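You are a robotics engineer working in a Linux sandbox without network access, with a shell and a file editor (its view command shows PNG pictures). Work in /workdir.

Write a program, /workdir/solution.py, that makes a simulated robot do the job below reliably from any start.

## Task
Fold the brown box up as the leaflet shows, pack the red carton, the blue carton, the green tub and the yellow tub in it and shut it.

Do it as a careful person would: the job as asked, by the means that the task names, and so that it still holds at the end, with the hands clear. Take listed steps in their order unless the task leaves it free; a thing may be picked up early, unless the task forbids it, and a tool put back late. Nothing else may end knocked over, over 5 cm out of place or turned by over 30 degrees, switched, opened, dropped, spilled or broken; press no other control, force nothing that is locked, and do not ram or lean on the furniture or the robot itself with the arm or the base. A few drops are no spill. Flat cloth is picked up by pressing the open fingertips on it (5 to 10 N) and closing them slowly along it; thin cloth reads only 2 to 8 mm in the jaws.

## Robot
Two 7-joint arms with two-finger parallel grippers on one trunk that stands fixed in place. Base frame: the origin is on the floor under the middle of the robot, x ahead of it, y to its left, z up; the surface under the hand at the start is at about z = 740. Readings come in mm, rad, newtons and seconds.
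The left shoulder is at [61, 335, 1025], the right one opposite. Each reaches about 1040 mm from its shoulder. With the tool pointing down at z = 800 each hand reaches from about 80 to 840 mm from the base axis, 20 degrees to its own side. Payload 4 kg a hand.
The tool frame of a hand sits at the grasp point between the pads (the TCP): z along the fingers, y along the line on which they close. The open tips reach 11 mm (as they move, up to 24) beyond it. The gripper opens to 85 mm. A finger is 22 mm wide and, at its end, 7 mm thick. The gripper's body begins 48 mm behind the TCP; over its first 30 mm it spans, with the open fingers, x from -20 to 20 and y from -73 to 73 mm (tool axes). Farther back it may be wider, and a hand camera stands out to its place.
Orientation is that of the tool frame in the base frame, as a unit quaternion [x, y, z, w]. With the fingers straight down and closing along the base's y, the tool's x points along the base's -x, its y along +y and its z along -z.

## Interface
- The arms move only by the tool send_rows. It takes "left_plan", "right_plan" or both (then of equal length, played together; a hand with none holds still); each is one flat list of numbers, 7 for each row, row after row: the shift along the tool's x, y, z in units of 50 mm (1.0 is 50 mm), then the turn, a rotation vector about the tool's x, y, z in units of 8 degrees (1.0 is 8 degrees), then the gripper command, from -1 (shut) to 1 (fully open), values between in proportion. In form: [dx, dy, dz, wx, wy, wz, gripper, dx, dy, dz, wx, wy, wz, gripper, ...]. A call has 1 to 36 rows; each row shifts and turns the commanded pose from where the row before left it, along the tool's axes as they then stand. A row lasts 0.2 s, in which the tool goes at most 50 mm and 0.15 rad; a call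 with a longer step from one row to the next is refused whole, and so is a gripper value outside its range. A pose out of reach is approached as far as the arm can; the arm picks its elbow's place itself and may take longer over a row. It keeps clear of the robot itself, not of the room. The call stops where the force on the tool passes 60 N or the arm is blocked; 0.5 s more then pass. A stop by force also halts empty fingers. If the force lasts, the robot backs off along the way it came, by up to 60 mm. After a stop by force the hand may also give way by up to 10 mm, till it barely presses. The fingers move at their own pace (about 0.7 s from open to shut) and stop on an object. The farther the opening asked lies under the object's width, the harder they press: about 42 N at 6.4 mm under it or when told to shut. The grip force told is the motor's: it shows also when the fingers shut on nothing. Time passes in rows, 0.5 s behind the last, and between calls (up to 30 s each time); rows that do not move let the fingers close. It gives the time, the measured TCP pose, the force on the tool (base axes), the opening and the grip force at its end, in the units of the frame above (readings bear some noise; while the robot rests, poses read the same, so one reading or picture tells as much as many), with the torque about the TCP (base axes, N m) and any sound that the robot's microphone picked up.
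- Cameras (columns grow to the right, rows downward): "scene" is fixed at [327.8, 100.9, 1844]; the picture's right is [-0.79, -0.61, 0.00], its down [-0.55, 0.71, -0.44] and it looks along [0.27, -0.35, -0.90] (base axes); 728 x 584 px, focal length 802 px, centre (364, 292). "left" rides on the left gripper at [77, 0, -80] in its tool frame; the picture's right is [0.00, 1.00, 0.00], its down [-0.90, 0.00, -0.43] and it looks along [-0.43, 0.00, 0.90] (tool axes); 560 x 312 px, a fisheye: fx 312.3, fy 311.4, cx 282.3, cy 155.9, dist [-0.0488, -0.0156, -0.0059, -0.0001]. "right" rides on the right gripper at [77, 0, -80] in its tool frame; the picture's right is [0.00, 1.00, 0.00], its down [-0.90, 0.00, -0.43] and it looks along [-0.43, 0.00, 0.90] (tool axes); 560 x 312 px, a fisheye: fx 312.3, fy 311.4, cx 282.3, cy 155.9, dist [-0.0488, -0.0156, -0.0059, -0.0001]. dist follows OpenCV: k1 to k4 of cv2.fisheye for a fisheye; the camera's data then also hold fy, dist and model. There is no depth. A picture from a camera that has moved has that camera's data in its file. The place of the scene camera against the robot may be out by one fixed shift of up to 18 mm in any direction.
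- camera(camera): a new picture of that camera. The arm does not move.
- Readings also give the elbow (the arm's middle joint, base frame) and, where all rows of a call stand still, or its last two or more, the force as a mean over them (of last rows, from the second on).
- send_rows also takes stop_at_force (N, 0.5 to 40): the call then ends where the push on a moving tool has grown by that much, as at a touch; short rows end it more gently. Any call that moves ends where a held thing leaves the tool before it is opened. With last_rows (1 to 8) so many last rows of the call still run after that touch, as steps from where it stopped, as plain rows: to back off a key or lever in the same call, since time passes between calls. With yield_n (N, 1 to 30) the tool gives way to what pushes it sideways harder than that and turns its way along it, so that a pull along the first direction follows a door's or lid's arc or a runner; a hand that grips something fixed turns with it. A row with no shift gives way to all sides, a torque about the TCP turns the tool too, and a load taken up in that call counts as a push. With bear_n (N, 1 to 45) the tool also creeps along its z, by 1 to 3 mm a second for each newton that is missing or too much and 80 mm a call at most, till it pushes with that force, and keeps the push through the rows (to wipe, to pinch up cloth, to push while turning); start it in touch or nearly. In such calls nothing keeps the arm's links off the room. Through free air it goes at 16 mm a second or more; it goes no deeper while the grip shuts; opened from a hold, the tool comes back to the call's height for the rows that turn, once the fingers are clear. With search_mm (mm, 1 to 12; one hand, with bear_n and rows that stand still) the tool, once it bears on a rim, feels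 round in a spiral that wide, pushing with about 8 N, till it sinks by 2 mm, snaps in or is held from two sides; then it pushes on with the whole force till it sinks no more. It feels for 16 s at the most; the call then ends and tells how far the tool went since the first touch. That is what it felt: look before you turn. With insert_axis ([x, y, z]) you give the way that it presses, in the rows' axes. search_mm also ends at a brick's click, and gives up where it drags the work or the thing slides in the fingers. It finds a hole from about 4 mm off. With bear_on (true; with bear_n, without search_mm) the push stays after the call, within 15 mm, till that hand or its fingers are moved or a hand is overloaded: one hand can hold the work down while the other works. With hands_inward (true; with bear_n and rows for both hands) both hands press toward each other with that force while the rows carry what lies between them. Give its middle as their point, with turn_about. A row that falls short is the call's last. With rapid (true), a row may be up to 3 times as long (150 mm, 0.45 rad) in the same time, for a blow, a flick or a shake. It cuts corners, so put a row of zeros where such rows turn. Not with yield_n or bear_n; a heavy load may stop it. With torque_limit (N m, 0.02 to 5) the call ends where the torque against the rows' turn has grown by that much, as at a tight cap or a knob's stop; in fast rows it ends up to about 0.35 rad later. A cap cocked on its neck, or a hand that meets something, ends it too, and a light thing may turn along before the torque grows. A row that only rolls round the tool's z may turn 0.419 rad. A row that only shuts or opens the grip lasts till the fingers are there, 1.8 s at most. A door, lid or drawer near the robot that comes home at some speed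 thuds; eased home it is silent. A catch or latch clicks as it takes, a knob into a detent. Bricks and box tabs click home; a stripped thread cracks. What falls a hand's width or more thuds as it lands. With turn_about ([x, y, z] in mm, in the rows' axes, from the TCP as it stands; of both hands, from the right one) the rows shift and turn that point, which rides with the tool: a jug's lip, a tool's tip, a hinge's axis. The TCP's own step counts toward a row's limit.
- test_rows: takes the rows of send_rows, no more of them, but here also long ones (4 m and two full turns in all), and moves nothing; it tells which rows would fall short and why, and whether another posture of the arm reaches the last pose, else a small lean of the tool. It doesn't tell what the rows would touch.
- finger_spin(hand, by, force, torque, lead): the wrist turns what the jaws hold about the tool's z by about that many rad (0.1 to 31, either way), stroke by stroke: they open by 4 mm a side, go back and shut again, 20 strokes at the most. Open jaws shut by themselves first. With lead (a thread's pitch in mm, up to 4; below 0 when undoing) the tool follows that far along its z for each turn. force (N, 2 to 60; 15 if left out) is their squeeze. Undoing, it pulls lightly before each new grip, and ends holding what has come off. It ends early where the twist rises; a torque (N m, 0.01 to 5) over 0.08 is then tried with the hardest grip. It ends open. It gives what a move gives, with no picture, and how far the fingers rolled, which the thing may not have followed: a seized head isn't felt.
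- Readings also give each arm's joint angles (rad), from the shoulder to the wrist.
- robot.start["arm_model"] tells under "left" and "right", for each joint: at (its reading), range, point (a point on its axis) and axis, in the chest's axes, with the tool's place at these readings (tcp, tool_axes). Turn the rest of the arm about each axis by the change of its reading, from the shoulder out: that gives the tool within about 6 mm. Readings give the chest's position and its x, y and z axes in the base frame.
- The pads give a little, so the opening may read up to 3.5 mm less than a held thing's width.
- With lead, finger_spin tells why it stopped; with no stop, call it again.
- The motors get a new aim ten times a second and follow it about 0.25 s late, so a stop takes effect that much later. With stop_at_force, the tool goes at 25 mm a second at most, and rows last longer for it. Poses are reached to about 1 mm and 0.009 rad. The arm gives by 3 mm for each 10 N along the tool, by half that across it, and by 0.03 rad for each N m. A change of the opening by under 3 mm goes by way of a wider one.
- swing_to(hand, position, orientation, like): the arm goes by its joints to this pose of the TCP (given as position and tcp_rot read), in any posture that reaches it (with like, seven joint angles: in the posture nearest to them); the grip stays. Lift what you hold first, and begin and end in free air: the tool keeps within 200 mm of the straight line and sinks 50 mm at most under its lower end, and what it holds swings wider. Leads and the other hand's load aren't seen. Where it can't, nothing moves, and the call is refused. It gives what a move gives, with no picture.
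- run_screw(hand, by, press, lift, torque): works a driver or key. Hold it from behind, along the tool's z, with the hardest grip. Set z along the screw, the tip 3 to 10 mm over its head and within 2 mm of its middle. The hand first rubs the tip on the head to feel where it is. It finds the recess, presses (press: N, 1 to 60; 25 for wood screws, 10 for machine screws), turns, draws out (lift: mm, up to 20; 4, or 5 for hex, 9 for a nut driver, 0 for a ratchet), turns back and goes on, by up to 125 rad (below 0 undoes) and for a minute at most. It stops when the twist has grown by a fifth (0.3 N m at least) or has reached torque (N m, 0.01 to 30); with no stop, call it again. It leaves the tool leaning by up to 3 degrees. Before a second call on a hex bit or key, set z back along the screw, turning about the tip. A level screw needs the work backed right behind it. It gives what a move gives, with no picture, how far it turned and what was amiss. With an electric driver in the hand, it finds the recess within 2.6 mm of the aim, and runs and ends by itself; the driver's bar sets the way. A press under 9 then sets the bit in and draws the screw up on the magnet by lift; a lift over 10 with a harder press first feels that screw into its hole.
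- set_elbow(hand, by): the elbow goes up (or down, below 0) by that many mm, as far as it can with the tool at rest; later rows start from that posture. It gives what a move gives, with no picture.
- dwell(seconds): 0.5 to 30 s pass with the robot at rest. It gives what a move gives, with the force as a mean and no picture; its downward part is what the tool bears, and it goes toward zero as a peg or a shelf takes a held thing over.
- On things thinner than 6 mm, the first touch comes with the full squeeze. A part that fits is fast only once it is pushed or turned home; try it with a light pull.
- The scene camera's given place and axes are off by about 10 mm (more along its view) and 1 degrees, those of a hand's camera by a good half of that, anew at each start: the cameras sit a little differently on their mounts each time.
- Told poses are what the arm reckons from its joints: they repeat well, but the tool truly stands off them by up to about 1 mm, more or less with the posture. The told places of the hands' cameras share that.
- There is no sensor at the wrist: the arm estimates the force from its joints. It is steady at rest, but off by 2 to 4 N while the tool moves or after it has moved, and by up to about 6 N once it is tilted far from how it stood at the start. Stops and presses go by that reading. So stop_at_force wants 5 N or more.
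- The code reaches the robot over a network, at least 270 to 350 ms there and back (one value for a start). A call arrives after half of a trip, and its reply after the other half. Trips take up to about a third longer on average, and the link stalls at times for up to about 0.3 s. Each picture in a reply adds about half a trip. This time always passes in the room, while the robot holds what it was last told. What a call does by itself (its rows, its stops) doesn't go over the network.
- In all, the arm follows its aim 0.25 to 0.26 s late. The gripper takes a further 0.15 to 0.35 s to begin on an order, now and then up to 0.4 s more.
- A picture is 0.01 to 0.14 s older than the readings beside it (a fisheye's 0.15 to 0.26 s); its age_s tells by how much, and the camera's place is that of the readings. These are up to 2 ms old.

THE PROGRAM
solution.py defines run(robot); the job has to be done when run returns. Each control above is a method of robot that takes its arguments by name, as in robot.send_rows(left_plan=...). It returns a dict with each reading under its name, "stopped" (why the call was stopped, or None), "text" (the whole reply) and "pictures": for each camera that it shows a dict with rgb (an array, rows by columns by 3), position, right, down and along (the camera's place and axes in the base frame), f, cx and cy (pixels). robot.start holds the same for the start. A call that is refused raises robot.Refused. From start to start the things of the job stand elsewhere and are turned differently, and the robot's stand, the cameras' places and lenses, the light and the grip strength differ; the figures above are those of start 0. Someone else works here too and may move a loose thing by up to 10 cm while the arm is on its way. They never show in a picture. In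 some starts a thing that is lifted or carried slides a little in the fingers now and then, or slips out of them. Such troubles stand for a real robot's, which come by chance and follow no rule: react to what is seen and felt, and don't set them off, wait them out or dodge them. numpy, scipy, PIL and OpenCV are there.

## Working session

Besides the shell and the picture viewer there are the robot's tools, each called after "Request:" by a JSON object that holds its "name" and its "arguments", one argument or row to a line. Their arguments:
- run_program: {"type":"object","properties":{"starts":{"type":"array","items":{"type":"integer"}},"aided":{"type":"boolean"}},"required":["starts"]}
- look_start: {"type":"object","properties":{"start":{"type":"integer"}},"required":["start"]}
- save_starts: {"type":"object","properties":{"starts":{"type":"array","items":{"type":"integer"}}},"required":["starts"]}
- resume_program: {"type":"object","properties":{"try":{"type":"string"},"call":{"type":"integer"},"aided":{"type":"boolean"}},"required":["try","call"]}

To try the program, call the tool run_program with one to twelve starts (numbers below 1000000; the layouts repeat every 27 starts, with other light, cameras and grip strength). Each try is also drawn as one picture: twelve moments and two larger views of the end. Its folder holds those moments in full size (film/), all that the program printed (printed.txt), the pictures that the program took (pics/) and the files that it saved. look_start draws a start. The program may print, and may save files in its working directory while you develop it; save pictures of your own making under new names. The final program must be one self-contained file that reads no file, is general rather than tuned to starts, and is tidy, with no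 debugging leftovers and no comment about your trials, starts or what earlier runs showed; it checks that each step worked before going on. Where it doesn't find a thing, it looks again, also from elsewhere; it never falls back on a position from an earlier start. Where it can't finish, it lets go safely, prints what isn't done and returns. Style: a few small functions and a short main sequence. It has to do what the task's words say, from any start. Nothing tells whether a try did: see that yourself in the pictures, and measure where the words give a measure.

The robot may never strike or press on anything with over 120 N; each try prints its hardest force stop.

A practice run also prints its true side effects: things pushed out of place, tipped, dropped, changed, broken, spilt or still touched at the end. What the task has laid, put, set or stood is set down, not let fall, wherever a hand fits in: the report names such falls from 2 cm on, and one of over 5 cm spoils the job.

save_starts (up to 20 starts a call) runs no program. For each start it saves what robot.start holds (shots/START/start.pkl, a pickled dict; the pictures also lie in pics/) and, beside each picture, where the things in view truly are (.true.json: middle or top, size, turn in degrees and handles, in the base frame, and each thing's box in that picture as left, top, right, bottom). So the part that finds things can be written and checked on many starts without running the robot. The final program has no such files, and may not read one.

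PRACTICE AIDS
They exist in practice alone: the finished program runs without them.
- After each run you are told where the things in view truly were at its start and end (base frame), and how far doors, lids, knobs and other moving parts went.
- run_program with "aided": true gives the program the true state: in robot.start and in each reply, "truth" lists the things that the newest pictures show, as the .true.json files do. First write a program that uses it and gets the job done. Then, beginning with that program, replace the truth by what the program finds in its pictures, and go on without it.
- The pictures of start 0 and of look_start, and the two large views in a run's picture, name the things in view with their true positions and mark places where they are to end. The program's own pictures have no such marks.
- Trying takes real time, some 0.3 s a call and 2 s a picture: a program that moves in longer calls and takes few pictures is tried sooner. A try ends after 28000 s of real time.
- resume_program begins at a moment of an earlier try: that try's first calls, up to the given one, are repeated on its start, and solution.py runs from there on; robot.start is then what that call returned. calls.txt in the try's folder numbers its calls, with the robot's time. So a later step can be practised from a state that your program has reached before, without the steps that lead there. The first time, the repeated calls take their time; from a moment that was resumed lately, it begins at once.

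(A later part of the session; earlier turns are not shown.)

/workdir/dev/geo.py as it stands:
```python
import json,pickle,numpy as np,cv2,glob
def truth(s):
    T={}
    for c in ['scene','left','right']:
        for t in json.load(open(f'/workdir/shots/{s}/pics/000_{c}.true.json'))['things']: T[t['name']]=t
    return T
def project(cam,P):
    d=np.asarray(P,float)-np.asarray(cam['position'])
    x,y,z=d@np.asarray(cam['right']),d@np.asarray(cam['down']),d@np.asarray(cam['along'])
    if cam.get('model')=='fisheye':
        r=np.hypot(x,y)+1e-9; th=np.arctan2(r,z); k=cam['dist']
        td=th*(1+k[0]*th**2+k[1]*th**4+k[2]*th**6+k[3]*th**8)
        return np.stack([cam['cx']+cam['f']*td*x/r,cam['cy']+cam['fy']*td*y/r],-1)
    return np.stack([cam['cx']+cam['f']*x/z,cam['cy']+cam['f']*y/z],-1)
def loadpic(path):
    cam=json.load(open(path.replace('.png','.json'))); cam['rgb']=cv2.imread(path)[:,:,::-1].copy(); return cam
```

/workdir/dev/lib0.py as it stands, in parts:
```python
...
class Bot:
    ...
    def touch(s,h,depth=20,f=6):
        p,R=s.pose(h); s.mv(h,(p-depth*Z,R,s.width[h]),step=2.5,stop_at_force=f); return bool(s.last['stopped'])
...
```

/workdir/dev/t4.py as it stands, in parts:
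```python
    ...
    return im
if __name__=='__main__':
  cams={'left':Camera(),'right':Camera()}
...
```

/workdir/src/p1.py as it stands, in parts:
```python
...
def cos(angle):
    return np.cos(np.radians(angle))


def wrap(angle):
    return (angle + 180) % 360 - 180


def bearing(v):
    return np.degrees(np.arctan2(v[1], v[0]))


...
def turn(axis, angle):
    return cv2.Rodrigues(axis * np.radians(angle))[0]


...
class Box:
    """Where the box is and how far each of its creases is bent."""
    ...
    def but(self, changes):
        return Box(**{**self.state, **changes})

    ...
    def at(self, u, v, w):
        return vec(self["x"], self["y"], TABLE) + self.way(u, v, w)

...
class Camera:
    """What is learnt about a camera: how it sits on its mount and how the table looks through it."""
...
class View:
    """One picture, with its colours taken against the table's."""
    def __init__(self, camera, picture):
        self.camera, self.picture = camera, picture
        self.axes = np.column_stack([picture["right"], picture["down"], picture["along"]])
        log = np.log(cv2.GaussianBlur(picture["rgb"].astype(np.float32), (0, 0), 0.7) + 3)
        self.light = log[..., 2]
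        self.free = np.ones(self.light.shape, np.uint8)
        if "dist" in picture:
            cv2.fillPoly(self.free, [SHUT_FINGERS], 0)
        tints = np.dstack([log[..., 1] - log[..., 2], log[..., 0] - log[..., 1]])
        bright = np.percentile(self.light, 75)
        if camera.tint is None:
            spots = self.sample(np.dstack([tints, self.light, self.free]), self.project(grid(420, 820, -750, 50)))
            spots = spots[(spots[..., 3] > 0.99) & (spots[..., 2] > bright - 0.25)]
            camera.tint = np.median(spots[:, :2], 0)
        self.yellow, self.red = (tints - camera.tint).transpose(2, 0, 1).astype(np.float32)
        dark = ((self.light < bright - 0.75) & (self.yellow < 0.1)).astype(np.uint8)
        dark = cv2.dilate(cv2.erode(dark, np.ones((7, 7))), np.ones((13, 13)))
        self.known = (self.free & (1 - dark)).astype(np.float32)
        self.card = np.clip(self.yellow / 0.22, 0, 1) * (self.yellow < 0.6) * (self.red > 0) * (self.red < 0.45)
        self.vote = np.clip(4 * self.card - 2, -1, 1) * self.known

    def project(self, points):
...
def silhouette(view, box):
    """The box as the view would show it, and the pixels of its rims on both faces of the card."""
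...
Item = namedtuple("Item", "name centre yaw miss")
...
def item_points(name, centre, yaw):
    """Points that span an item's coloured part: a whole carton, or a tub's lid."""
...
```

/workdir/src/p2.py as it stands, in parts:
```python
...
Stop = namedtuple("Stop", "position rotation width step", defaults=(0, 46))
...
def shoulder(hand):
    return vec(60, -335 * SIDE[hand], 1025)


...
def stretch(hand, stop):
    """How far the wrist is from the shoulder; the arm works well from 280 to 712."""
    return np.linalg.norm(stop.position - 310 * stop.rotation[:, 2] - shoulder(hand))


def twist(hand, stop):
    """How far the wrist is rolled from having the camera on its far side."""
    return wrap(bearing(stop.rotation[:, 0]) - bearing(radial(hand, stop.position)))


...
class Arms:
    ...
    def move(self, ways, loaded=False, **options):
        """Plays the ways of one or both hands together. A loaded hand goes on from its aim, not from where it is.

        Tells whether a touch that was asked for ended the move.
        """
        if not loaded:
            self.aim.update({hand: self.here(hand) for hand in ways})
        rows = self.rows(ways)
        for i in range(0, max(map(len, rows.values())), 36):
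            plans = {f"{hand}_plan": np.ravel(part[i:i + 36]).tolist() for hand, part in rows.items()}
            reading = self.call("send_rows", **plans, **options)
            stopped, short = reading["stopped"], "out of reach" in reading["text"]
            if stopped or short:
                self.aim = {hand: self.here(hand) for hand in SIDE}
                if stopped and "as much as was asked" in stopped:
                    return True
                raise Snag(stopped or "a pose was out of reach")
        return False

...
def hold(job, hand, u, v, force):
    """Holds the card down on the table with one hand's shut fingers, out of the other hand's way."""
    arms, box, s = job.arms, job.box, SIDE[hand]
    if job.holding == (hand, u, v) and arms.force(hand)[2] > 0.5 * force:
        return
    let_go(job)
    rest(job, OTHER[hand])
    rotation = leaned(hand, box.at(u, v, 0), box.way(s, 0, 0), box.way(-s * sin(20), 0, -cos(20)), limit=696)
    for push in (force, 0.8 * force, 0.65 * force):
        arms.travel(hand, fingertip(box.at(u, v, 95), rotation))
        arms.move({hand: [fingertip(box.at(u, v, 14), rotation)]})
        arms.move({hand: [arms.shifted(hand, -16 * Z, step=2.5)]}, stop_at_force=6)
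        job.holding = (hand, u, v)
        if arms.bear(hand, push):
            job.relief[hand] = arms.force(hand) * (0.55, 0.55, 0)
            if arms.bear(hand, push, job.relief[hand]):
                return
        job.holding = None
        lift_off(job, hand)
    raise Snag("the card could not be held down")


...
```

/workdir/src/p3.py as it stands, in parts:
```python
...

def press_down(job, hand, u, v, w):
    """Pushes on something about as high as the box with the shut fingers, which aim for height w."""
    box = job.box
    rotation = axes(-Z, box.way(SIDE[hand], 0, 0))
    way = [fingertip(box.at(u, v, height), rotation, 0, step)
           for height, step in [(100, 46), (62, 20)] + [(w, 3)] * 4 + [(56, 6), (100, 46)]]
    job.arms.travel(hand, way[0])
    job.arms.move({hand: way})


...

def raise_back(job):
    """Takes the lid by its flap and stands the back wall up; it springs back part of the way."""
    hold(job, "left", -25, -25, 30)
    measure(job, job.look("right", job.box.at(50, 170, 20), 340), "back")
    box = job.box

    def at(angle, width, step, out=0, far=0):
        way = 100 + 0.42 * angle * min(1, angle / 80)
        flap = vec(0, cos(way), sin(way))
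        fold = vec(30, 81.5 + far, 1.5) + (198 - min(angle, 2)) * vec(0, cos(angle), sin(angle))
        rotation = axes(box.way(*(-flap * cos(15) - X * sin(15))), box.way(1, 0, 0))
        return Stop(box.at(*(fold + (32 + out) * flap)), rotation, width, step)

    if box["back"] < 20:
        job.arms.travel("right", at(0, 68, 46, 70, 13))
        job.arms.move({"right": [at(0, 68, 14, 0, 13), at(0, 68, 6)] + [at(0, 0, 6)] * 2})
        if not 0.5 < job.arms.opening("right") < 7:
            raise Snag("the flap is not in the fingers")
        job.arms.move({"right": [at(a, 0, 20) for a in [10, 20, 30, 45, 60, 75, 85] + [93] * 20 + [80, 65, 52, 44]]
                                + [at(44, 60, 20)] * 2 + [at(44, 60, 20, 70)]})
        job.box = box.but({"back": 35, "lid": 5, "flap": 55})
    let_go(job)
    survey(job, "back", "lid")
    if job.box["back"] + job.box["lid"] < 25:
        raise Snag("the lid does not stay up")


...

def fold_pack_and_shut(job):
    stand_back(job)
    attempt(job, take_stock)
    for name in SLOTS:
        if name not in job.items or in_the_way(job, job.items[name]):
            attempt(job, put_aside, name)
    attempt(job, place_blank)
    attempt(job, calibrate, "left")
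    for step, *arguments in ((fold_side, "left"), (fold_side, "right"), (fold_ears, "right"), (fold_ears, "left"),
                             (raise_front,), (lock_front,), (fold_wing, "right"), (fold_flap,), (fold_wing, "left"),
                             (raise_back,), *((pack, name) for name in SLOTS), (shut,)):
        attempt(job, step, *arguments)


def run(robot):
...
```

View /workdir/v/a.png

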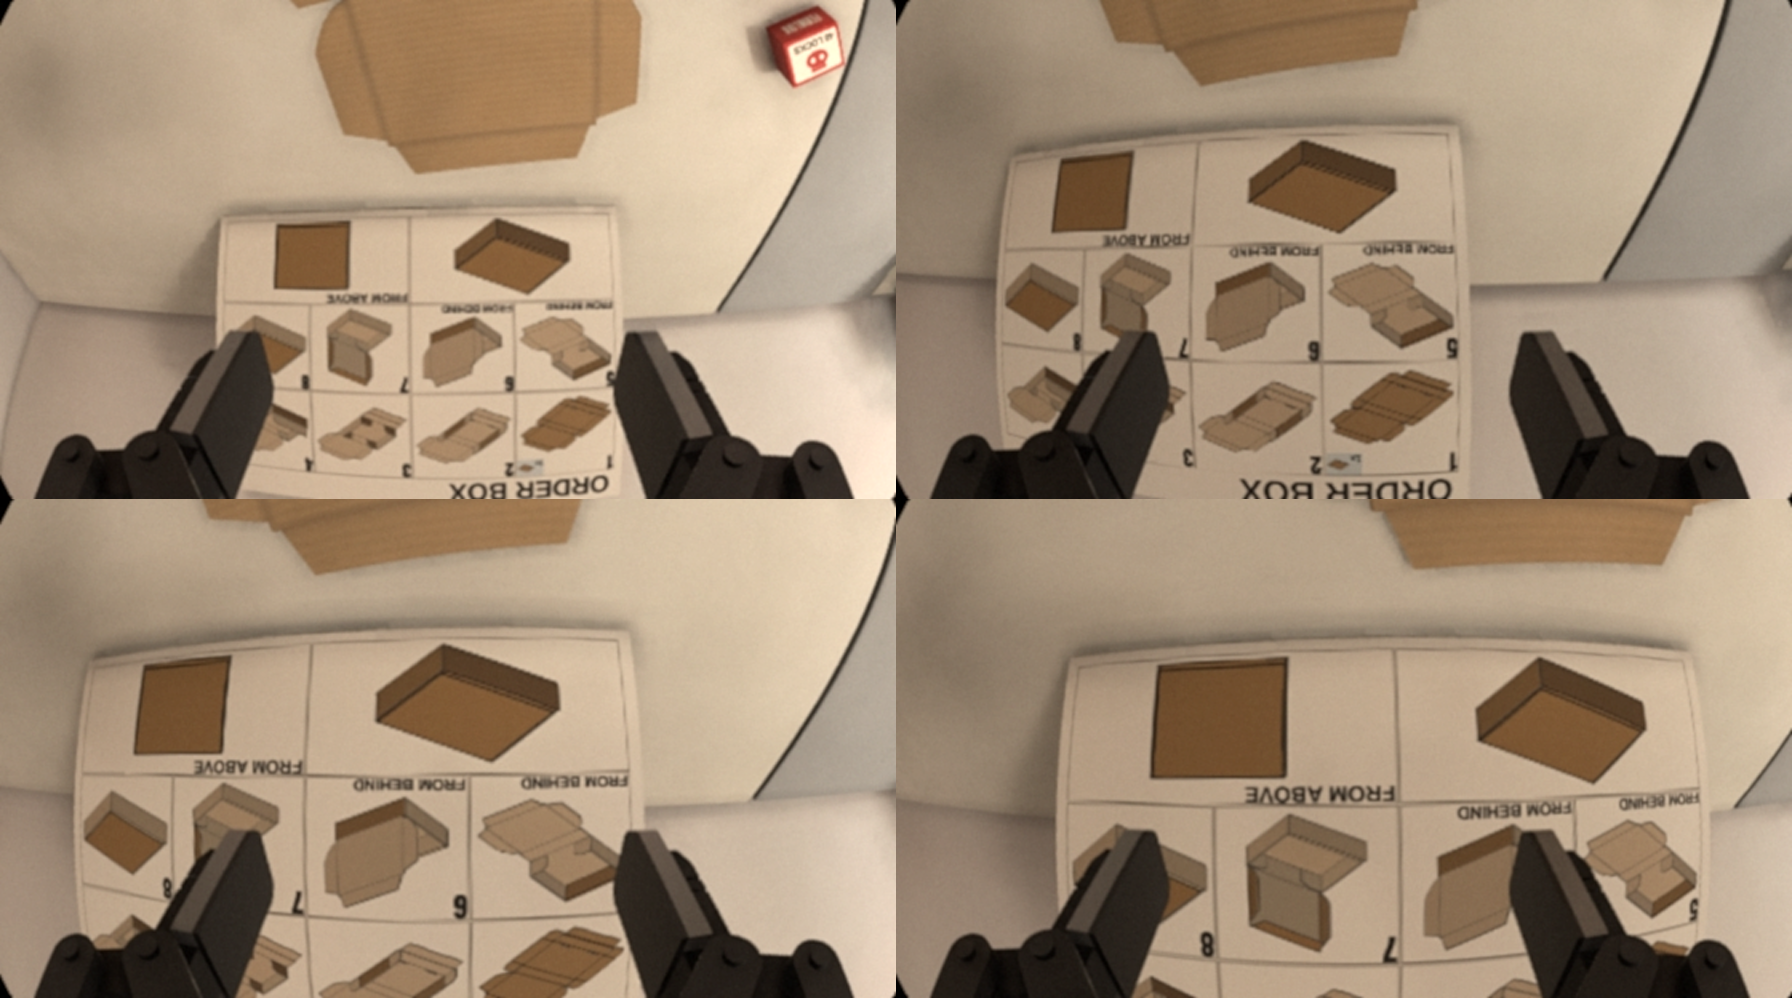

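```bash
cd /workdir; cat runs/052_start0/calls.txt | tail -5; python3 - <<'E'
import pickle
s=pickle.load(open('shots/0/start.pkl','rb'))
print([k for k in s]); print(s['text'][:1500]); print({k:v for k,v in s['pictures']['right'].items() if k!='rgb'})
import json
print(json.load(open('shots/0/pics/000_scene.true.json'))['things'][:4])
import numpy as np
for i in range(27):
    s=pickle.load(open(f'shots/{i}/start.pkl','rb')); print(i,s['left_position'],s['right_position'],s['chest position'], s['left_joint angles'][2], s['right_joint angles'][2])
E
grep -h "heard\|held thing\|touch" runs/0[345]*/printed.txt | cut -c1-260 | sort | uniq | tail -12
```

```text
230 515.0 s camera
231 541.0 s dwell
232 541.3 s camera
233 541.8 s camera
234 542.2 s camera
['stopped', 'text', 'time_s', 'left_position', 'left_tcp_rot', 'left_force', 'left_wrist_torque', 'left_grip_width', 'left_finger_force', 'left_joint angles', 'left_elbow', 'right_position', 'right_tcp_rot', 'right_force', 'right_wrist_torque', 'right_grip_width', 'right_finger_force', 'right_joint angles', 'right_elbow', 'chest position', 'chest axes', 'pictures', 'arm_model']
time_s: 0.0
left_position: [501.1, 507.1, 1052.9]
left_tcp_rot: [0.001, 1.0, 0.0, 0.0]
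left_force: [0.0, 0.0, 0.0]
left_wrist_torque: [0.0, 0.0, 0.0]
left_grip_width: 85.1
left_finger_force: 0.1
left_joint angles: [0.122, 0.473, 0.829, 1.349, -0.344, 1.466, -2.454]
left_elbow: [255.3, 314.3, 1397.0]
right_position: [506.9, -419.9, 1076.0]
right_tcp_rot: [0.0, 1.0, 0.0, 0.0]
right_force: [0.0, 0.0, 0.0]
right_wrist_torque: [0.0, 0.0, 0.0]
right_grip_width: 85.1
right_finger_force: 0.1
right_joint angles: [0.456, 0.478, 1.082, 1.36, -0.417, 1.546, -2.555]
right_elbow: [241.9, -250.9, 1396.1]
chest position: [0.0, -0.1, 1024.7]
chest axes: [[1.0, -0.0002, 0.0], [0.0002, 1.0, 0.0], [0.0, 0.0, 1.0]]
{'position': array([ 430.7, -421. , 1156. ]), 'right': array([ 1.5e-03,  1.0e+00, -7.0e-04]), 'down': array([ 0.903 , -0.0011,  0.4297]), 'along': array([ 0.4297, -0.0013, -0.903 ]), 'f': 312.3, 'cx': 282.3, 'cy': 155.9, 'fy': 311.4, 'dist': array([-0.0488, -0.0156, -0.0059, -0.0001]), 'model': 'fisheye', 'age_s': 0.176}
[{'name': 'brown box', 'centre': [587.0, -235.0, 741.0], 'size': [193.0, 163.0, 3.0], 'yaw': -82.0, 'tilt': 0, 'foot_top_z': [740.0, 743.0], 'box': [303, 285, 461, 440]}, {'name': 'red carton', 'centre': [726.0, 82.0, 756.0], 'size': [70.0, 50.0, 33.0], 'yaw': -54.0, 'tilt': 0, 'foot_top_z': [740.0, 773.0], 'box': [141, 438, 189, 494]}, {'name': 'brown box inside', 'top': [589.0, -235.0, 743.0], 'size': [166.0, 126.0], 'yaw': -82.0}, {'name': 'blue carton', 'centre': [640.0, -41.0, 756.0], 'size': [70.0, 50.0, 33.0], 'yaw': 77.0, 'tilt': 0, 'foot_top_z': [740.0, 773.0], 'box': [239, 404, 301, 467]}]
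0 [501.1, 507.1, 1052.9] [506.9, -419.9, 1076.0] [0.0, -0.1, 1024.7] 0.829 1.082
1 [543.2, -24.7, 1060.2] [438.4, -514.6, 1082.6] [-0.1, -0.2, 1024.8] 0.0 0.789
2 [542.6, -31.7, 1067.2] [512.5, -583.7, 1027.8] [-0.0, 0.1, 1024.7] 0.059 0.675
3 [534.8, -97.3, 978.9] [510.7, -534.7, 1033.9] [0.1, -0.0, 1024.7] 0.075 0.747
4 [518.6, 451.4, 1021.6] [473.9, -584.4, 1019.1] [0.1, -0.1, 1024.8] 0.609 0.513
5 [454.8, -69.7, 1041.4] [458.5, -603.9, 1037.4] [0.1, 0.1, 1024.7] 0.091 0.51
6 [505.1, 496.2, 993.7] [511.1, -558.9, 1005.2] [-0.0, -0.1, 1024.7] 0.819 0.696
7 [376.0, -14.0, 1002.3] [519.6, -456.9, 975.0] [-0.0, -0.0, 1024.9] -0.124 0.88
8 [376.1, 4.7, 1025.2] [502.3, -519.2, 1058.2] [0.0, -0.2, 1024.7] -0.075 0.813
9 [508.1, 487.5, 982.6] [481.0, -483.9, 997.7] [0.3, -0.1, 1024.8] 0.785 0.808
10 [376.2, -4.3, 996.0] [444.5, -406.2, 1081.6] [0.1, 0.1, 1024.8] 0.145 1.347
11 [375.5, 19.0, 990.2] [493.6, -568.8, 1045.5] [0.0, -0.1, 1024.9] -0.079 0.712
12 [375.0, 29.3, 1022.6] [502.7, -443.8, 1080.7] [-0.1, -0.0, 1024.5] -0.134 1.077
13 [459.5, 27.9, 987.1] [475.9, -408.5, 1031.7] [0.0, 0.0, 1024.8] -0.023 1.442
14 [452.0, -85.4, 1059.9] [438.6, -521.7, 1081.8] [0.1, -0.1, 1024.6] 0.176 0.813
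15 [542.6, -28.1, 1071.8] [384.1, -569.6, 995.8] [0.1, 0.1, 1024.8] 0.059 0.351
16 [376.3, 10.5, 985.1] [475.8, -582.0, 1021.6] [-0.0, 0.0, 1024.7] 0.138 0.536
17 [513.5, 471.5, 1007.8] [364.7, -479.2, 995.8] [0.0, -0.3, 1024.7] 0.838 0.531
18 [542.4, 34.1, 1063.1] [476.3, -383.9, 1073.6] [0.0, -0.1, 1024.7] -0.382 1.061
19 [376.2, 12.9, 1043.0] [460.6, -425.1, 1018.0] [-0.1, 0.1, 1024.9] -0.052 0.967
20 [373.9, -41.7, 1040.0] [519.3, -544.6, 998.3] [-0.1, -0.0, 1024.7] 0.113 0.801
21 [454.8, -72.6, 1083.0] [436.1, -496.4, 1052.8] [-0.2, 0.1, 1025.1] 0.314 0.799
22 [458.2, 38.0, 988.8] [490.2, -471.9, 988.3] [-0.1, -0.1, 1024.8] -0.342 0.833
23 [451.3, -88.0, 1055.6] [368.6, -568.8, 978.8] [0.1, -0.2, 1024.8] 0.173 0.325
24 [511.1, 477.6, 984.6] [445.3, -480.5, 1075.2] [-0.1, -0.0, 1024.9] 0.801 0.916
25 [458.7, 40.7, 971.9] [505.0, -557.5, 993.3] [0.1, 0.1, 1024.8] -0.346 0.579
26 [374.2, -39.0, 973.2] [507.6, -555.6, 972.8] [0.1, 0.2, 1024.8] -0.12 0.576
#113 t=266.3 seat | l e[ 0.5 -0.6  5.5] 0d w0 Fl[-1  2  9] heard: click, click
#122 t=283.2  | l e[-1.2 -0.5 11.3] 0d w0 Fl[ 0 -1  3] stopped in row 7 (left hand): touch
#186 t=440.1 down | r e[  95.6 -354.7   77.8] 3d w30 Fr[1 4 1] stopped in row 11 (right hand): the held thing left the tool; the commanded pose is now the measured one
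#213 t=480.0 ease | l e[18.1  1.5  1.9] 0d w75 Fl[2 0 2] | r e[-2.3  0.2 -0.4] 0d w0 Fr[0 2 0] stopped in row 6 (left hand): the held thing left the tool; the commanded pose is now the measured one
#213 t=480.9 ease | l e[13.8  2.2  3.2] 1d w78 Fl[0 0 2] | r e[-0.2 -0.5 -0.7] 1d w0 Fr[0 1 1] stopped in row 7 (left hand): the held thing left the tool; the commanded pose is now the measured one
#213 t=480.9 ease | l e[13.8  2.2  3.2] 1d w78 Fl[0 0 2] | r e[-0.2 -0.5 -0.7] 1d w0 Fr[0 1 1]stopped in row 7 (left hand): the held thing left the tool; the commanded pose is now the measured one
RuntimeError: #213 t=480.0 ease | l e[18.1  1.5  1.9] 0d w75 Fl[2 0 2] | r e[-2.3  0.2 -0.4] 0d w0 Fr[0 2 0]stopped in row 6 (left hand): the held thing left the tool; the commanded pose is now the measured one
```

```bash
cd /workdir; cat > dev/fake.py <<'E'
import sys,pickle,time,json,inspect,importlib.util
import numpy as np, cv2
from scipy.spatial.transform import Rotation as Rot
from geo import truth
np.set_printoptions(precision=1,suppress=True,linewidth=170)
import os; os.system('cd /workdir/src; cat p1.py p2.py p3.py > /tmp/sol.py')
spec=importlib.util.spec_from_file_location('sol','/tmp/sol.py'); S=importlib.util.module_from_spec(spec); spec.loader.exec_module(S)
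X,Y,Z=np.eye(3)
def spheres(h,p,R,w):
    L=[((x,s*(w/2+4),z),6) for x in(-5,5) for s in(-1,1) for z in (17,5,-10)]+[((0,s*(w/2*.5+30),-35),14) for s in (-1,1)]+[((0,s*(50+w/8.5),-62),16) for s in (-1,1)]+[((0,0,z),40) for z in (-95,-130)]+[((0,0,z),48) for z in (-170,-220,-265,-310)]+[((77,0,-90),26),((50,0,-110),25)]
    P=np.array([p+R@np.array(a,float) for a,_ in L]); r=[b for _,b in L]
    W=p-310*R[:,2]; sh=S.shoulder(h); d=W-sh; n=np.linalg.norm(d); a=(420**2-314**2+n*n)/(2*n); up=Z-d*(d@Z)/n/n; up/=np.linalg.norm(up)
    E=sh+d/n*a+up*np.sqrt(max(420**2-a*a,0))
    arm=[W+(E-W)*k for k in np.linspace(0,1,7)]
    return np.vstack([P,arm]),np.array(r+[48]*7)
class Fake:
    class Refused(Exception): pass
    def __init__(s,n):
        s.start=pickle.load(open(f'/workdir/shots/{n}/start.pkl','rb')); s.last=dict(s.start); s.t=0; s.calls=0
        s.p={h:np.array(s.start[h+'_position']) for h in S.SIDE}; s.R={h:Rot.from_quat(s.start[h+'_tcp_rot']).as_matrix() for h in S.SIDE}; s.w={h:85 for h in S.SIDE}; s.F={h:0*Z for h in S.SIDE}
        T=truth(n); b=T['brown box']; s.box=S.Box(*b['centre'][:2],b['yaw']); s.job=None
        s.items={k:S.Item(k,np.array([*T[k]['centre'][:2],740.]),T[k]['yaw'],0) for k in S.SLOTS if k in T}
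        if len(s.items)<4: print('missing items',s.items.keys())
        s.edge=280 if n in(7,11,15,16,20,23,26) else 330 if n in(1,3,6,8,14,17,21,24,25) else 380
        s.held=None; s.stats={}; s.follow=False; s.touch={}
    def where(s):
        st=[f.function for f in inspect.stack(0) if f.filename=='/tmp/sol.py' and f.function not in('call','move','run','attempt','fold_pack_and_shut','<lambda>','<listcomp>')]
        return '>'.join(st[::-1][:3])
    def reply(s,**k):
        s.calls+=1; s.t+=0.85
        r={'stopped':None,'text':'heard: click, click' if 'press_down' in s.where() else '','time_s':s.t,'pictures':{}}
        for h in S.SIDE:
            r[h+'_position']=s.p[h].tolist(); r[h+'_tcp_rot']=Rot.from_matrix(s.R[h]).as_quat().tolist(); r[h+'_force']=s.F[h].tolist(); r[h+'_grip_width']=s.w[h]
        if 'raise_back' in s.where() and s.w['right']<1: r['right_grip_width']=2
        if s.held: r['right_grip_width']=s.held[3]
        r.update(k); return r
    def check(s,hs,wh):
        a,ra=spheres('left',s.p['left'],s.R['left'],s.w['left']); b,rb=spheres('right',s.p['right'],s.R['right'],s.w['right'])
        d=(np.linalg.norm(a[:,None]-b[None],axis=2)-ra[:,None]-rb[None]).min()
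        st=s.stats.setdefault(wh,{'gap':1e9,'far':0,'near':1e9,'tw':0,'low':1e9,'rows':0}); st['gap']=min(st['gap'],d); st['rows']+=1
        for h in hs:
            stop=S.Stop(s.p[h],s.R[h]); e=S.stretch(h,stop); st['far']=max(st['far'],e); st['near']=min(st['near'],e); st['tw']=max(st['tw'],abs(S.twist(h,stop)))
            q,r=(a,ra) if h=='left' else (b,rb); st['low']=min(st['low'],(q[12:,2]-r[12:]).min()-740)
    def send_rows(s,left_plan=None,right_plan=None,**k):
        plans={h:np.array(p).reshape(-1,7) for h,p in (('left',left_plan),('right',right_plan)) if p is not None}; wh=s.where()
        n={len(p) for p in plans.values()}; assert len(n)==1 and 1<=min(n)<=36,(wh,n)
        for p in plans.values(): assert np.linalg.norm(p[:,:3],axis=1).max()<=1.0001 and np.linalg.norm(p[:,3:6],axis=1).max()*8<=8.59 and np.abs(p[:,6]).max()<=1,(wh,p)
        for i in range(min(n)):
            s.t+=0.2
            for h,p in plans.items():
                old=s.p[h]; s.p[h]=s.p[h]+s.R[h]@p[i,:3]*50; s.R[h]=s.R[h]@Rot.from_rotvec(np.radians(8*p[i,3:6])).as_matrix(); s.w[h]=(p[i,6]+1)*42.5; s.F[h]=Z*k.get('bear_n',0)
            if 'drag' in wh:
                tips={h:s.p[h]+23.6*s.R[h][:,2] for h in S.SIDE}
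                if all(t[2]<743 for t in tips.values()):
                    mid=(tips['left']+tips['right'])/2; ang=S.bearing(tips['left']-tips['right'])
                    if s.touch:
                        m0,a0=s.touch['a']; da=S.wrap(ang-a0)*.75; o=m0+(mid-m0)*.8+S.turn(Z,da)@(s.box.at(0,0,0)-m0); s.box=s.box.but({'x':o[0],'y':o[1],'yaw':s.box['yaw']+da})
                    s.touch['a']=(mid,ang)
                else: s.touch={}
            if 'right' in plans:
                if s.held is None and abs(s.w['right']-30)<.01:
                    for it in s.items.values():
                        if np.linalg.norm(it.centre+32*Z-s.p['right'])<12:
                            size=54 if 'tub' in it.name else (50 if abs(S.cos(S.bearing(s.R['right'][:,0])-it.yaw))>.7 else 70)
                            s.held=(it.name,it.centre-s.p['right'],it.yaw-S.bearing(s.R['right'][:,0]),size)
                elif s.held and s.w['right']>40: s.held=None
                if s.held: s.items[s.held[0]]=S.Item(s.held[0],s.p['right']+s.held[1],s.held[2]+S.bearing(s.R['right'][:,0]),0)
            s.check(plans,wh)
            if 'stop_at_force' in k and 'hold' in wh and any((s.p[h]+23.6*s.R[h][:,2])[2]<742 for h in plans): return s.reply(stopped='as much as was asked')
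        return s.reply()
    def dwell(s,seconds): s.t+=seconds; return s.reply()
    def swing_to(s,hand,position,orientation,like=None):
        s.p[hand]=np.array(position); s.R[hand]=Rot.from_quat(orientation).as_matrix(); s.t+=3; s.check([hand],s.where()); return s.reply()
    def camera(s,camera):
        h=camera; R=s.R[h]; pic=dict(s.start['pictures'][h]); pic.update(position=s.p[h]+R@S.CAMERA,right=R[:,1],down=R@[-.903,0,-.4297],along=R@[-.4297,0,.903])
        im=np.zeros((312,560,3),np.uint8); im[:]=(150,110,100); pic['rgb']=im
        v=S.View.__new__(S.View); v.camera=S.Camera(); v.picture=pic; v.axes=np.column_stack([pic['right'],pic['down'],pic['along']]); v.light=im[...,0]
        def fill(P,c): cv2.fillPoly(im,[np.round(v.project(np.array(P,float))*8).astype(np.int32)],c,cv2.LINE_AA,3)
        e=s.edge; fill([(e,y,740) for y in range(-1100,200,20)]+[(x,200,740) for x in range(e,1100,20)]+[(1100,y,740) for y in range(200,-1100,-20)]+[(x,-1100,740) for x in range(1100,e,-20)],(170,160,140))
        if s.job.box is not None and any(s.job.box[k] for k in S.PANELS): s.box=s.job.box
        im[S.silhouette(v,s.box)[0]>0]=(150,115,78)
        for it in s.items.values():
            q=cv2.convexHull(np.round(v.project(S.item_points(it.name,it.centre,it.yaw))*8).astype(np.int32)); cv2.fillPoly(im,[q],{'red':(170,40,35),'blu':(35,70,130),'gre':(40,110,55),'yel':(200,160,25)}[it.name[:3]],cv2.LINE_AA,3)
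        cv2.fillPoly(im,[S.SHUT_FINGERS],(20,20,20)); s.t+=0.2
        if SAVE: cv2.imwrite(f'/tmp/fake_{s.calls:03d}_{h}.png',im[:,:,::-1])
        return s.reply(pictures={h:pic})
SAVE=False
def go(n,verbose):
    f=Fake(n); J=S.Job
    def mk(r): f.job=J(r); return f.job
    eb=S.ear_bend; S.ear_bend=lambda v,b,name:(86,1)
    S.Job=mk; t=time.process_time()
    try: S.run(f)
    finally: S.Job=J; S.ear_bend=eb
    print(f'start {n}: sim {f.t:.0f}s calls {f.calls} cpu {time.process_time()-t:.0f}s')
    for k,v in f.stats.items():
        if verbose or v['gap']<15 or v['far']>713 or v['near']<275 or v['tw']>150 or v['low']<5: print('  ',k,{a:round(b) for a,b in v.items()})
if __name__=='__main__':
    SAVE='-s' in sys.argv
    for a in sys.argv[1:]:
        if a.isdigit(): go(int(a),'-v' in sys.argv)
E
cd dev; timeout 550 python3 fake.py 0 -v -s
```

```text
calibrate left: the left camera's views of the blank disagree
calibrate left: the left camera's views of the blank disagree
calibrate left: the left camera's views of the blank disagree
calibrate left: the left camera's views of the blank disagree
Not finished: calibrate left failed 4 times; the steps after it are not done.
start 0: sim 260s calls 117 cpu 5s
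   stand_back {'gap': 258, 'far': 684, 'near': 528, 'tw': 169, 'low': 199, 'rows': 44}
   stand_back>swing {'gap': 261, 'far': 545, 'near': 528, 'tw': 103, 'low': 301, 'rows': 10}
   take_stock>sweep>look {'gap': 216, 'far': 676, 'near': 568, 'tw': 119, 'low': 319, 'rows': 24}
   take_stock>calibrate>look {'gap': 255, 'far': 685, 'near': 640, 'tw': 115, 'low': 203, 'rows': 32}
   put_aside>close_look>look {'gap': 170, 'far': 690, 'near': 493, 'tw': 80, 'low': 155, 'rows': 37}
   put_aside>pick_up>travel {'gap': 174, 'far': 710, 'near': 659, 'tw': 40, 'low': 124, 'rows': 6}
   put_aside>pick_up {'gap': 180, 'far': 707, 'near': 653, 'tw': 40, 'low': 49, 'rows': 18}
   put_aside>carry {'gap': 180, 'far': 705, 'near': 451, 'tw': 40, 'low': 48, 'rows': 75}
   place_blank>survey>look {'gap': 335, 'far': 689, 'near': 514, 'tw': 107, 'low': 141, 'rows': 37}
   place_blank>drag>travel {'gap': 70, 'far': 715, 'near': 519, 'tw': 103, 'low': 115, 'rows': 97}
   place_blank>drag {'gap': 70, 'far': 715, 'near': 485, 'tw': 10, 'low': 40, 'rows': 48}
   place_blank>travel {'gap': 371, 'far': 617, 'near': 545, 'tw': 103, 'low': 301, 'rows': 9}
   calibrate>look>travel {'gap': 263, 'far': 679, 'near': 539, 'tw': 132, 'low': 199, 'rows': 140}
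   survey>look>travel {'gap': 589, 'far': 684, 'near': 556, 'tw': 70, 'low': 303, 'rows': 54}
```

```bash
cd /workdir; ls /tmp/fake_*; python3 -c "
import cv2,glob,numpy as np
fs=sorted(glob.glob('/tmp/fake_*right.png'))[:7]+sorted(glob.glob('/tmp/fake_*left.png'))[:3]
ims=[cv2.imread(f) for f in fs]; ims+=[ims[0]*0]*(12-len(ims))
cv2.imwrite('v/a.png',np.vstack([np.hstack(ims[i:i+3]) for i in range(0,12,3)]))"
```

```text
/tmp/fake_007_right.png
/tmp/fake_009_right.png
/tmp/fake_011_right.png
/tmp/fake_013_right.png
/tmp/fake_015_right.png
/tmp/fake_017_right.png
/tmp/fake_019_right.png
/tmp/fake_021_right.png
/tmp/fake_030_right.png
/tmp/fake_032_right.png
/tmp/fake_041_right.png
/tmp/fake_043_right.png
/tmp/fake_049_right.png
/tmp/fake_055_right.png
/tmp/fake_058_left.png
/tmp/fake_060_left.png
/tmp/fake_062_left.png
/tmp/fake_070_right.png
/tmp/fake_072_right.png
/tmp/fake_074_left.png
/tmp/fake_076_left.png
/tmp/fake_078_left.png
/tmp/fake_086_right.png
/tmp/fake_088_right.png
/tmp/fake_090_left.png
/tmp/fake_092_left.png
/tmp/fake_094_left.png
/tmp/fake_102_right.png
/tmp/fake_104_right.png
/tmp/fake_106_left.png
/tmp/fake_108_left.png
/tmp/fake_110_left.png
```

View /workdir/v/a.png

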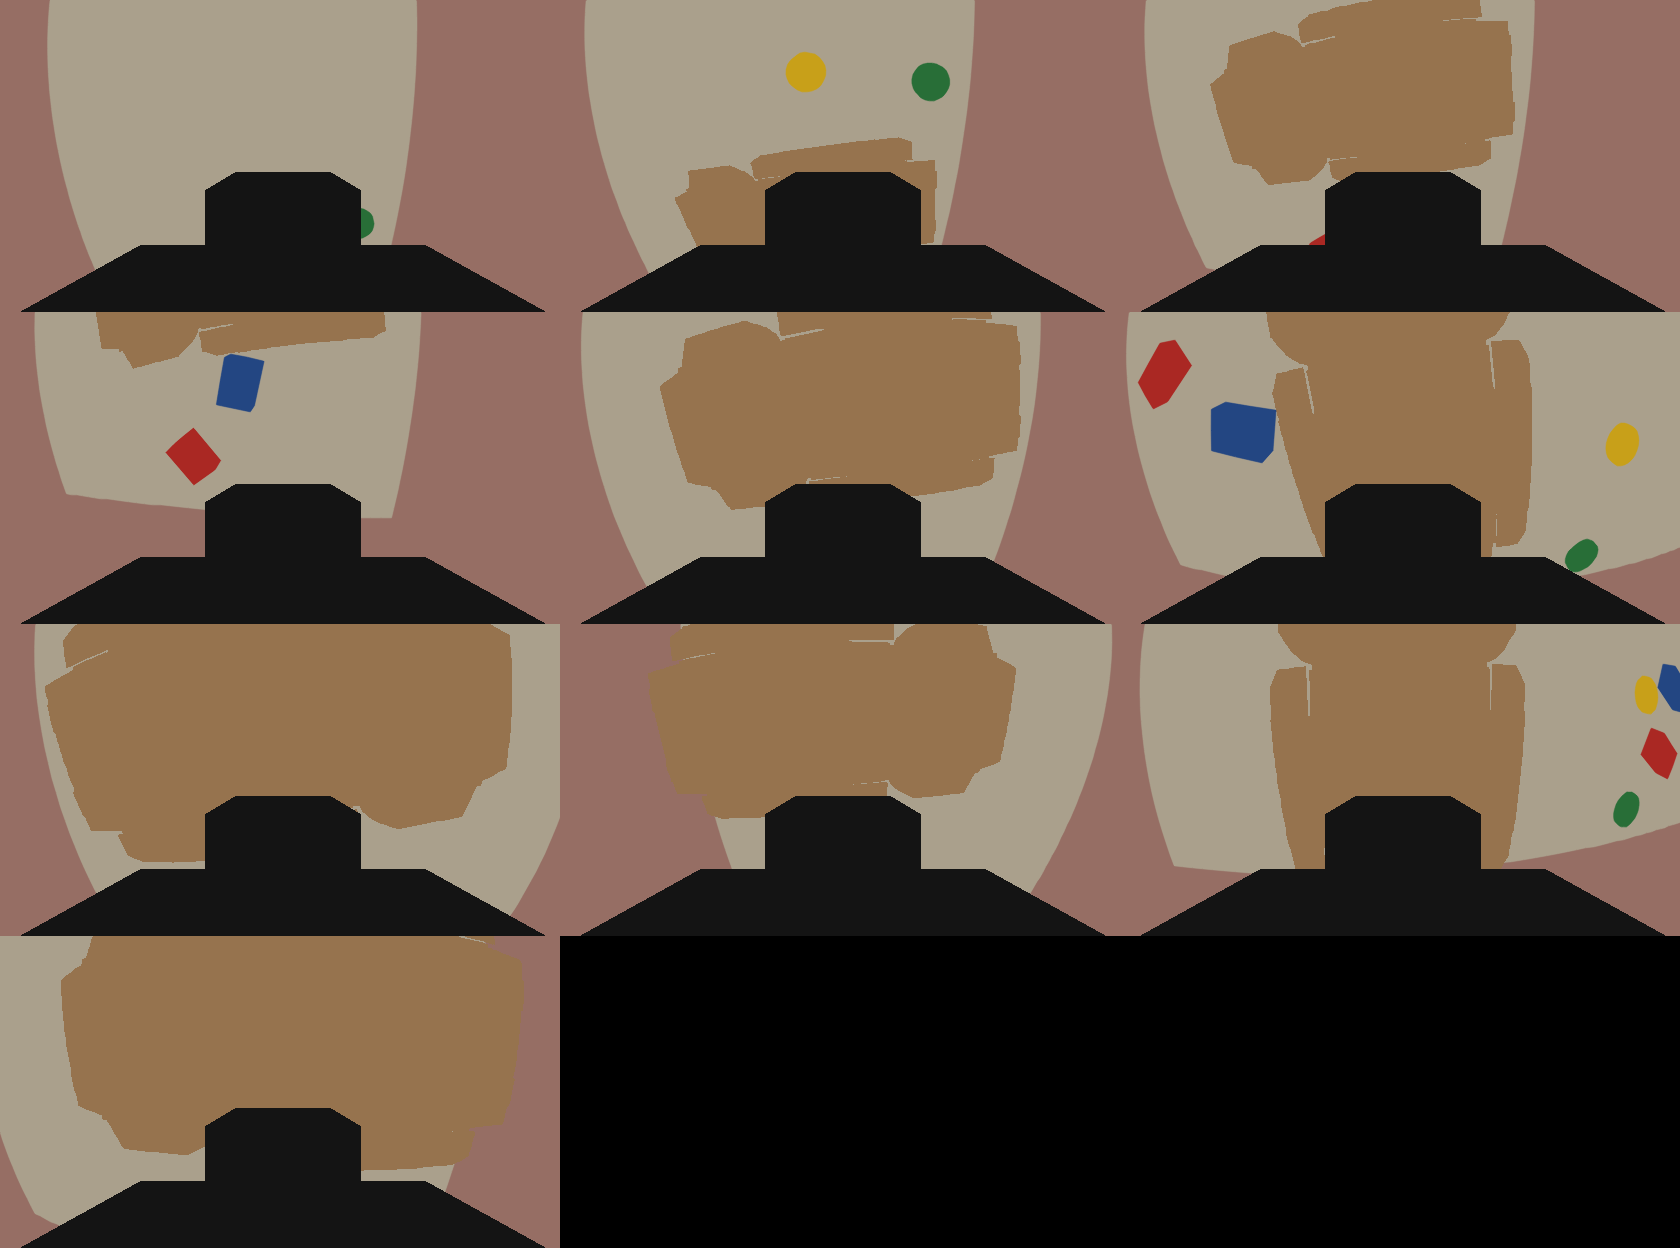

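```bash
cd /workdir; python3 - <<'E'
import re
s=open('src/p1.py').read()
s=s.replace("""            spots = spots[(spots[..., 3] > 0.99) & (spots[..., 2] > bright - 0.25)]
            camera.tint = np.median(spots[:, :2], 0)
""","""            spots = spots[spots[..., 3] > 0.99]
            camera.tint = np.median(spots[spots[:, 2] > np.percentile(spots[:, 2], 92) - 0.25, :2], 0)
""")
open('src/p1.py','w').write(s)
E
cd dev; timeout 550 python3 fake.py 0 -v
```

```text
shut : the lid sprang open
shut : the lid sprang open
shut : the lid sprang open
shut : the lid sprang open
Not finished: shut  failed 4 times; the steps after it are not done.
start 0: sim 882s calls 347 cpu 7s
   stand_back {'gap': 163, 'far': 582, 'near': 528, 'tw': 169, 'low': 275, 'rows': 40}
   stand_back>swing {'gap': 476, 'far': 545, 'near': 528, 'tw': 103, 'low': 301, 'rows': 10}
   take_stock>sweep>look {'gap': 216, 'far': 676, 'near': 568, 'tw': 119, 'low': 319, 'rows': 24}
   take_stock>calibrate>look {'gap': 255, 'far': 685, 'near': 640, 'tw': 115, 'low': 203, 'rows': 32}
   put_aside>close_look>look {'gap': 170, 'far': 690, 'near': 493, 'tw': 80, 'low': 155, 'rows': 37}
   put_aside>pick_up>travel {'gap': 174, 'far': 710, 'near': 659, 'tw': 40, 'low': 124, 'rows': 6}
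   put_aside>pick_up {'gap': 180, 'far': 707, 'near': 653, 'tw': 40, 'low': 49, 'rows': 18}
   put_aside>carry {'gap': 180, 'far': 705, 'near': 451, 'tw': 40, 'low': 48, 'rows': 75}
   place_blank>survey>look {'gap': 335, 'far': 689, 'near': 514, 'tw': 107, 'low': 141, 'rows': 37}
   place_blank>drag>travel {'gap': 70, 'far': 715, 'near': 519, 'tw': 103, 'low': 115, 'rows': 97}
   place_blank>drag {'gap': 70, 'far': 715, 'near': 485, 'tw': 10, 'low': 40, 'rows': 48}
   place_blank>travel {'gap': 371, 'far': 617, 'near': 545, 'tw': 103, 'low': 301, 'rows': 9}
   calibrate>look>travel {'gap': 263, 'far': 678, 'near': 539, 'tw': 132, 'low': 199, 'rows': 35}
   fold_side>hold>rest {'gap': 275, 'far': 671, 'near': 555, 'tw': 116, 'low': 165, 'rows': 25}
   fold_side>hold>travel {'gap': 264, 'far': 613, 'near': 463, 'tw': 135, 'low': 136, 'rows': 13}
   fold_side>hold {'gap': 275, 'far': 554, 'near': 447, 'tw': 135, 'low': 41, 'rows': 16}
   fold_side>hold>bear {'gap': 290, 'far': 548, 'near': 447, 'tw': 135, 'low': 41, 'rows': 24}
   fold_side>look>travel {'gap': 137, 'far': 640, 'near': 480, 'tw': 130, 'low': 147, 'rows': 18}
   fold_side>crease>travel {'gap': 148, 'far': 612, 'near': 461, 'tw': 129, 'low': 114, 'rows': 8}
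   fold_side>crease {'gap': 81, 'far': 605, 'near': 449, 'tw': 134, 'low': 41, 'rows': 200}
   fold_side>hold>let_go {'gap': 112, 'far': 520, 'near': 448, 'tw': 106, 'low': 47, 'rows': 13}
   fold_ears>look>travel {'gap': 85, 'far': 649, 'near': 383, 'tw': 134, 'low': 119, 'rows': 34}
   fold_ears>sweep_ear>travel {'gap': 67, 'far': 645, 'near': 382, 'tw': 125, 'low': 109, 'rows': 38}
   fold_ears>sweep_ear {'gap': 44, 'far': 679, 'near': 336, 'tw': 51, 'low': 51, 'rows': 128}
   fold_ears>hold>let_go {'gap': 91, 'far': 562, 'near': 549, 'tw': 135, 'low': 47, 'rows': 13}
   fold_ears>hold>travel {'gap': 240, 'far': 508, 'near': 506, 'tw': 106, 'low': 136, 'rows': 4}
   fold_ears>hold {'gap': 254, 'far': 499, 'near': 493, 'tw': 106, 'low': 41, 'rows': 8}
   fold_ears>hold>bear {'gap': 268, 'far': 493, 'near': 493, 'tw': 106, 'low': 41, 'rows': 12}
   raise_front>look>travel {'gap': 98, 'far': 636, 'near': 547, 'tw': 140, 'low': 192, 'rows': 7}
   raise_front>travel {'gap': 116, 'far': 590, 'near': 487, 'tw': 145, 'low': 134, 'rows': 5}
   raise_front {'gap': 131, 'far': 547, 'near': 469, 'tw': 146, 'low': 44, 'rows': 57}
   lock_front>look>travel {'gap': 99, 'far': 661, 'near': 625, 'tw': 140, 'low': 170, 'rows': 6}
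   lock_front>roll_inner_wall>travel {'gap': 120, 'far': 569, 'near': 421, 'tw': 147, 'low': 132, 'rows': 5}
   lock_front>roll_inner_wall {'gap': 66, 'far': 627, 'near': 408, 'tw': 147, 'low': 32, 'rows': 39}
   lock_front>roll_inner_wall>bear {'gap': 66, 'far': 625, 'near': 625, 'tw': 142, 'low': 32, 'rows': 6}
   lock_front>lift_off {'gap': 61, 'far': 637, 'near': 493, 'tw': 142, 'low': 38, 'rows': 14}
   lock_front>pinch_wall>travel {'gap': 49, 'far': 472, 'near': 402, 'tw': 110, 'low': 134, 'rows': 4}
   lock_front>pinch_wall {'gap': 56, 'far': 400, 'near': 380, 'tw': 110, 'low': 47, 'rows': 32}
   lock_front>rest>travel {'gap': 96, 'far': 518, 'near': 415, 'tw': 105, 'low': 140, 'rows': 7}
   lock_front>press_down>travel {'gap': 180, 'far': 641, 'near': 607, 'tw': 143, 'low': 145, 'rows': 4}
   lock_front>press_down {'gap': 184, 'far': 607, 'near': 593, 'tw': 143, 'low': 75, 'rows': 23}
   fold_wing>hold>travel {'gap': 203, 'far': 700, 'near': 612, 'tw': 140, 'low': 132, 'rows': 12}
   fold_wing>hold {'gap': 301, 'far': 694, 'near': 649, 'tw': 123, 'low': 37, 'rows': 16}
   fold_wing>hold>bear {'gap': 311, 'far': 690, 'near': 649, 'tw': 123, 'low': 37, 'rows': 24}
   fold_wing>look>travel {'gap': 118, 'far': 687, 'near': 538, 'tw': 121, 'low': 145, 'rows': 19}
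   fold_wing>crease>travel {'gap': 135, 'far': 701, 'near': 666, 'tw': 120, 'low': 110, 'rows': 8}
   fold_wing>crease {'gap': 75, 'far': 729, 'near': 660, 'tw': 123, 'low': 39, 'rows': 182}
   fold_flap>look>travel {'gap': 68, 'far': 685, 'near': 673, 'tw': 101, 'low': 123, 'rows': 16}
   fold_flap>crease>travel {'gap': 68, 'far': 698, 'near': 682, 'tw': 94, 'low': 114, 'rows': 13}
   fold_flap>crease {'gap': 18, 'far': 695, 'near': 648, 'tw': 12, 'low': 44, 'rows': 60}
   fold_wing>hold>let_go {'gap': 66, 'far': 701, 'near': 550, 'tw': 123, 'low': 43, 'rows': 14}
   raise_back>hold>let_go {'gap': 122, 'far': 661, 'near': 518, 'tw': 101, 'low': 47, 'rows': 14}
   raise_back>hold>travel {'gap': 254, 'far': 645, 'near': 551, 'tw': 139, 'low': 136, 'rows': 6}
   raise_back>hold {'gap': 260, 'far': 544, 'near': 538, 'tw': 139, 'low': 41, 'rows': 8}
   raise_back>hold>bear {'gap': 274, 'far': 538, 'near': 538, 'tw': 139, 'low': 41, 'rows': 12}
   raise_back>look>travel {'gap': 166, 'far': 663, 'near': 536, 'tw': 102, 'low': 185, 'rows': 7}
   raise_back>travel {'gap': 163, 'far': 678, 'near': 661, 'tw': 102, 'low': 113, 'rows': 6}
   raise_back {'gap': 77, 'far': 682, 'near': 301, 'tw': 99, 'low': 44, 'rows': 65}
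   raise_back>let_go>lift_off {'gap': 129, 'far': 553, 'near': 538, 'tw': 139, 'low': 47, 'rows': 7}
   raise_back>let_go>rest {'gap': 103, 'far': 593, 'near': 562, 'tw': 139, 'low': 177, 'rows': 10}
   raise_back>survey>look {'gap': 185, 'far': 630, 'near': 589, 'tw': 108, 'low': 263, 'rows': 5}
   pack>look_into_box>look {'gap': 137, 'far': 594, 'near': 463, 'tw': 114, 'low': 166, 'rows': 45}
   pack>close_look>look {'gap': 212, 'far': 663, 'near': 439, 'tw': 102, 'low': 178, 'rows': 41}
   pack>pick_up>travel {'gap': 461, 'far': 677, 'near': 440, 'tw': 90, 'low': 128, 'rows': 32}
   pack>pick_up {'gap': 463, 'far': 673, 'near': 427, 'tw': 90, 'low': 53, 'rows': 36}
   pack>carry {'gap': 126, 'far': 672, 'near': 420, 'tw': 114, 'low': 55, 'rows': 138}
   shut>survey>look {'gap': 179, 'far': 622, 'near': 587, 'tw': 110, 'low': 310, 'rows': 9}
   shut>lower_lid>swing {'gap': 223, 'far': 315, 'near': 311, 'tw': 117, 'low': 186, 'rows': 4}
   shut>lower_lid {'gap': 7, 'far': 649, 'near': 321, 'tw': 114, 'low': 40, 'rows': 150}
   shut>lower_lid>travel {'gap': 78, 'far': 653, 'near': 427, 'tw': 107, 'low': 215, 'rows': 18}
   shut>tuck_flap {'gap': 9, 'far': 633, 'near': 241, 'tw': 124, 'low': 40, 'rows': 260}
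   shut>tuck_flap>travel {'gap': 195, 'far': 542, 'near': 252, 'tw': 118, 'low': 146, 'rows': 100}
   shut>rest {'gap': 123, 'far': 645, 'near': 627, 'tw': 42, 'low': 193, 'rows': 8}
   shut>rest>travel {'gap': 130, 'far': 631, 'near': 573, 'tw': 123, 'low': 236, 'rows': 52}
   shut>look>travel {'gap': 163, 'far': 545, 'near': 463, 'tw': 113, 'low': 204, 'rows': 16}
   survey>look>travel {'gap': 324, 'far': 621, 'near': 543, 'tw': 108, 'low': 305, 'rows': 27}
```

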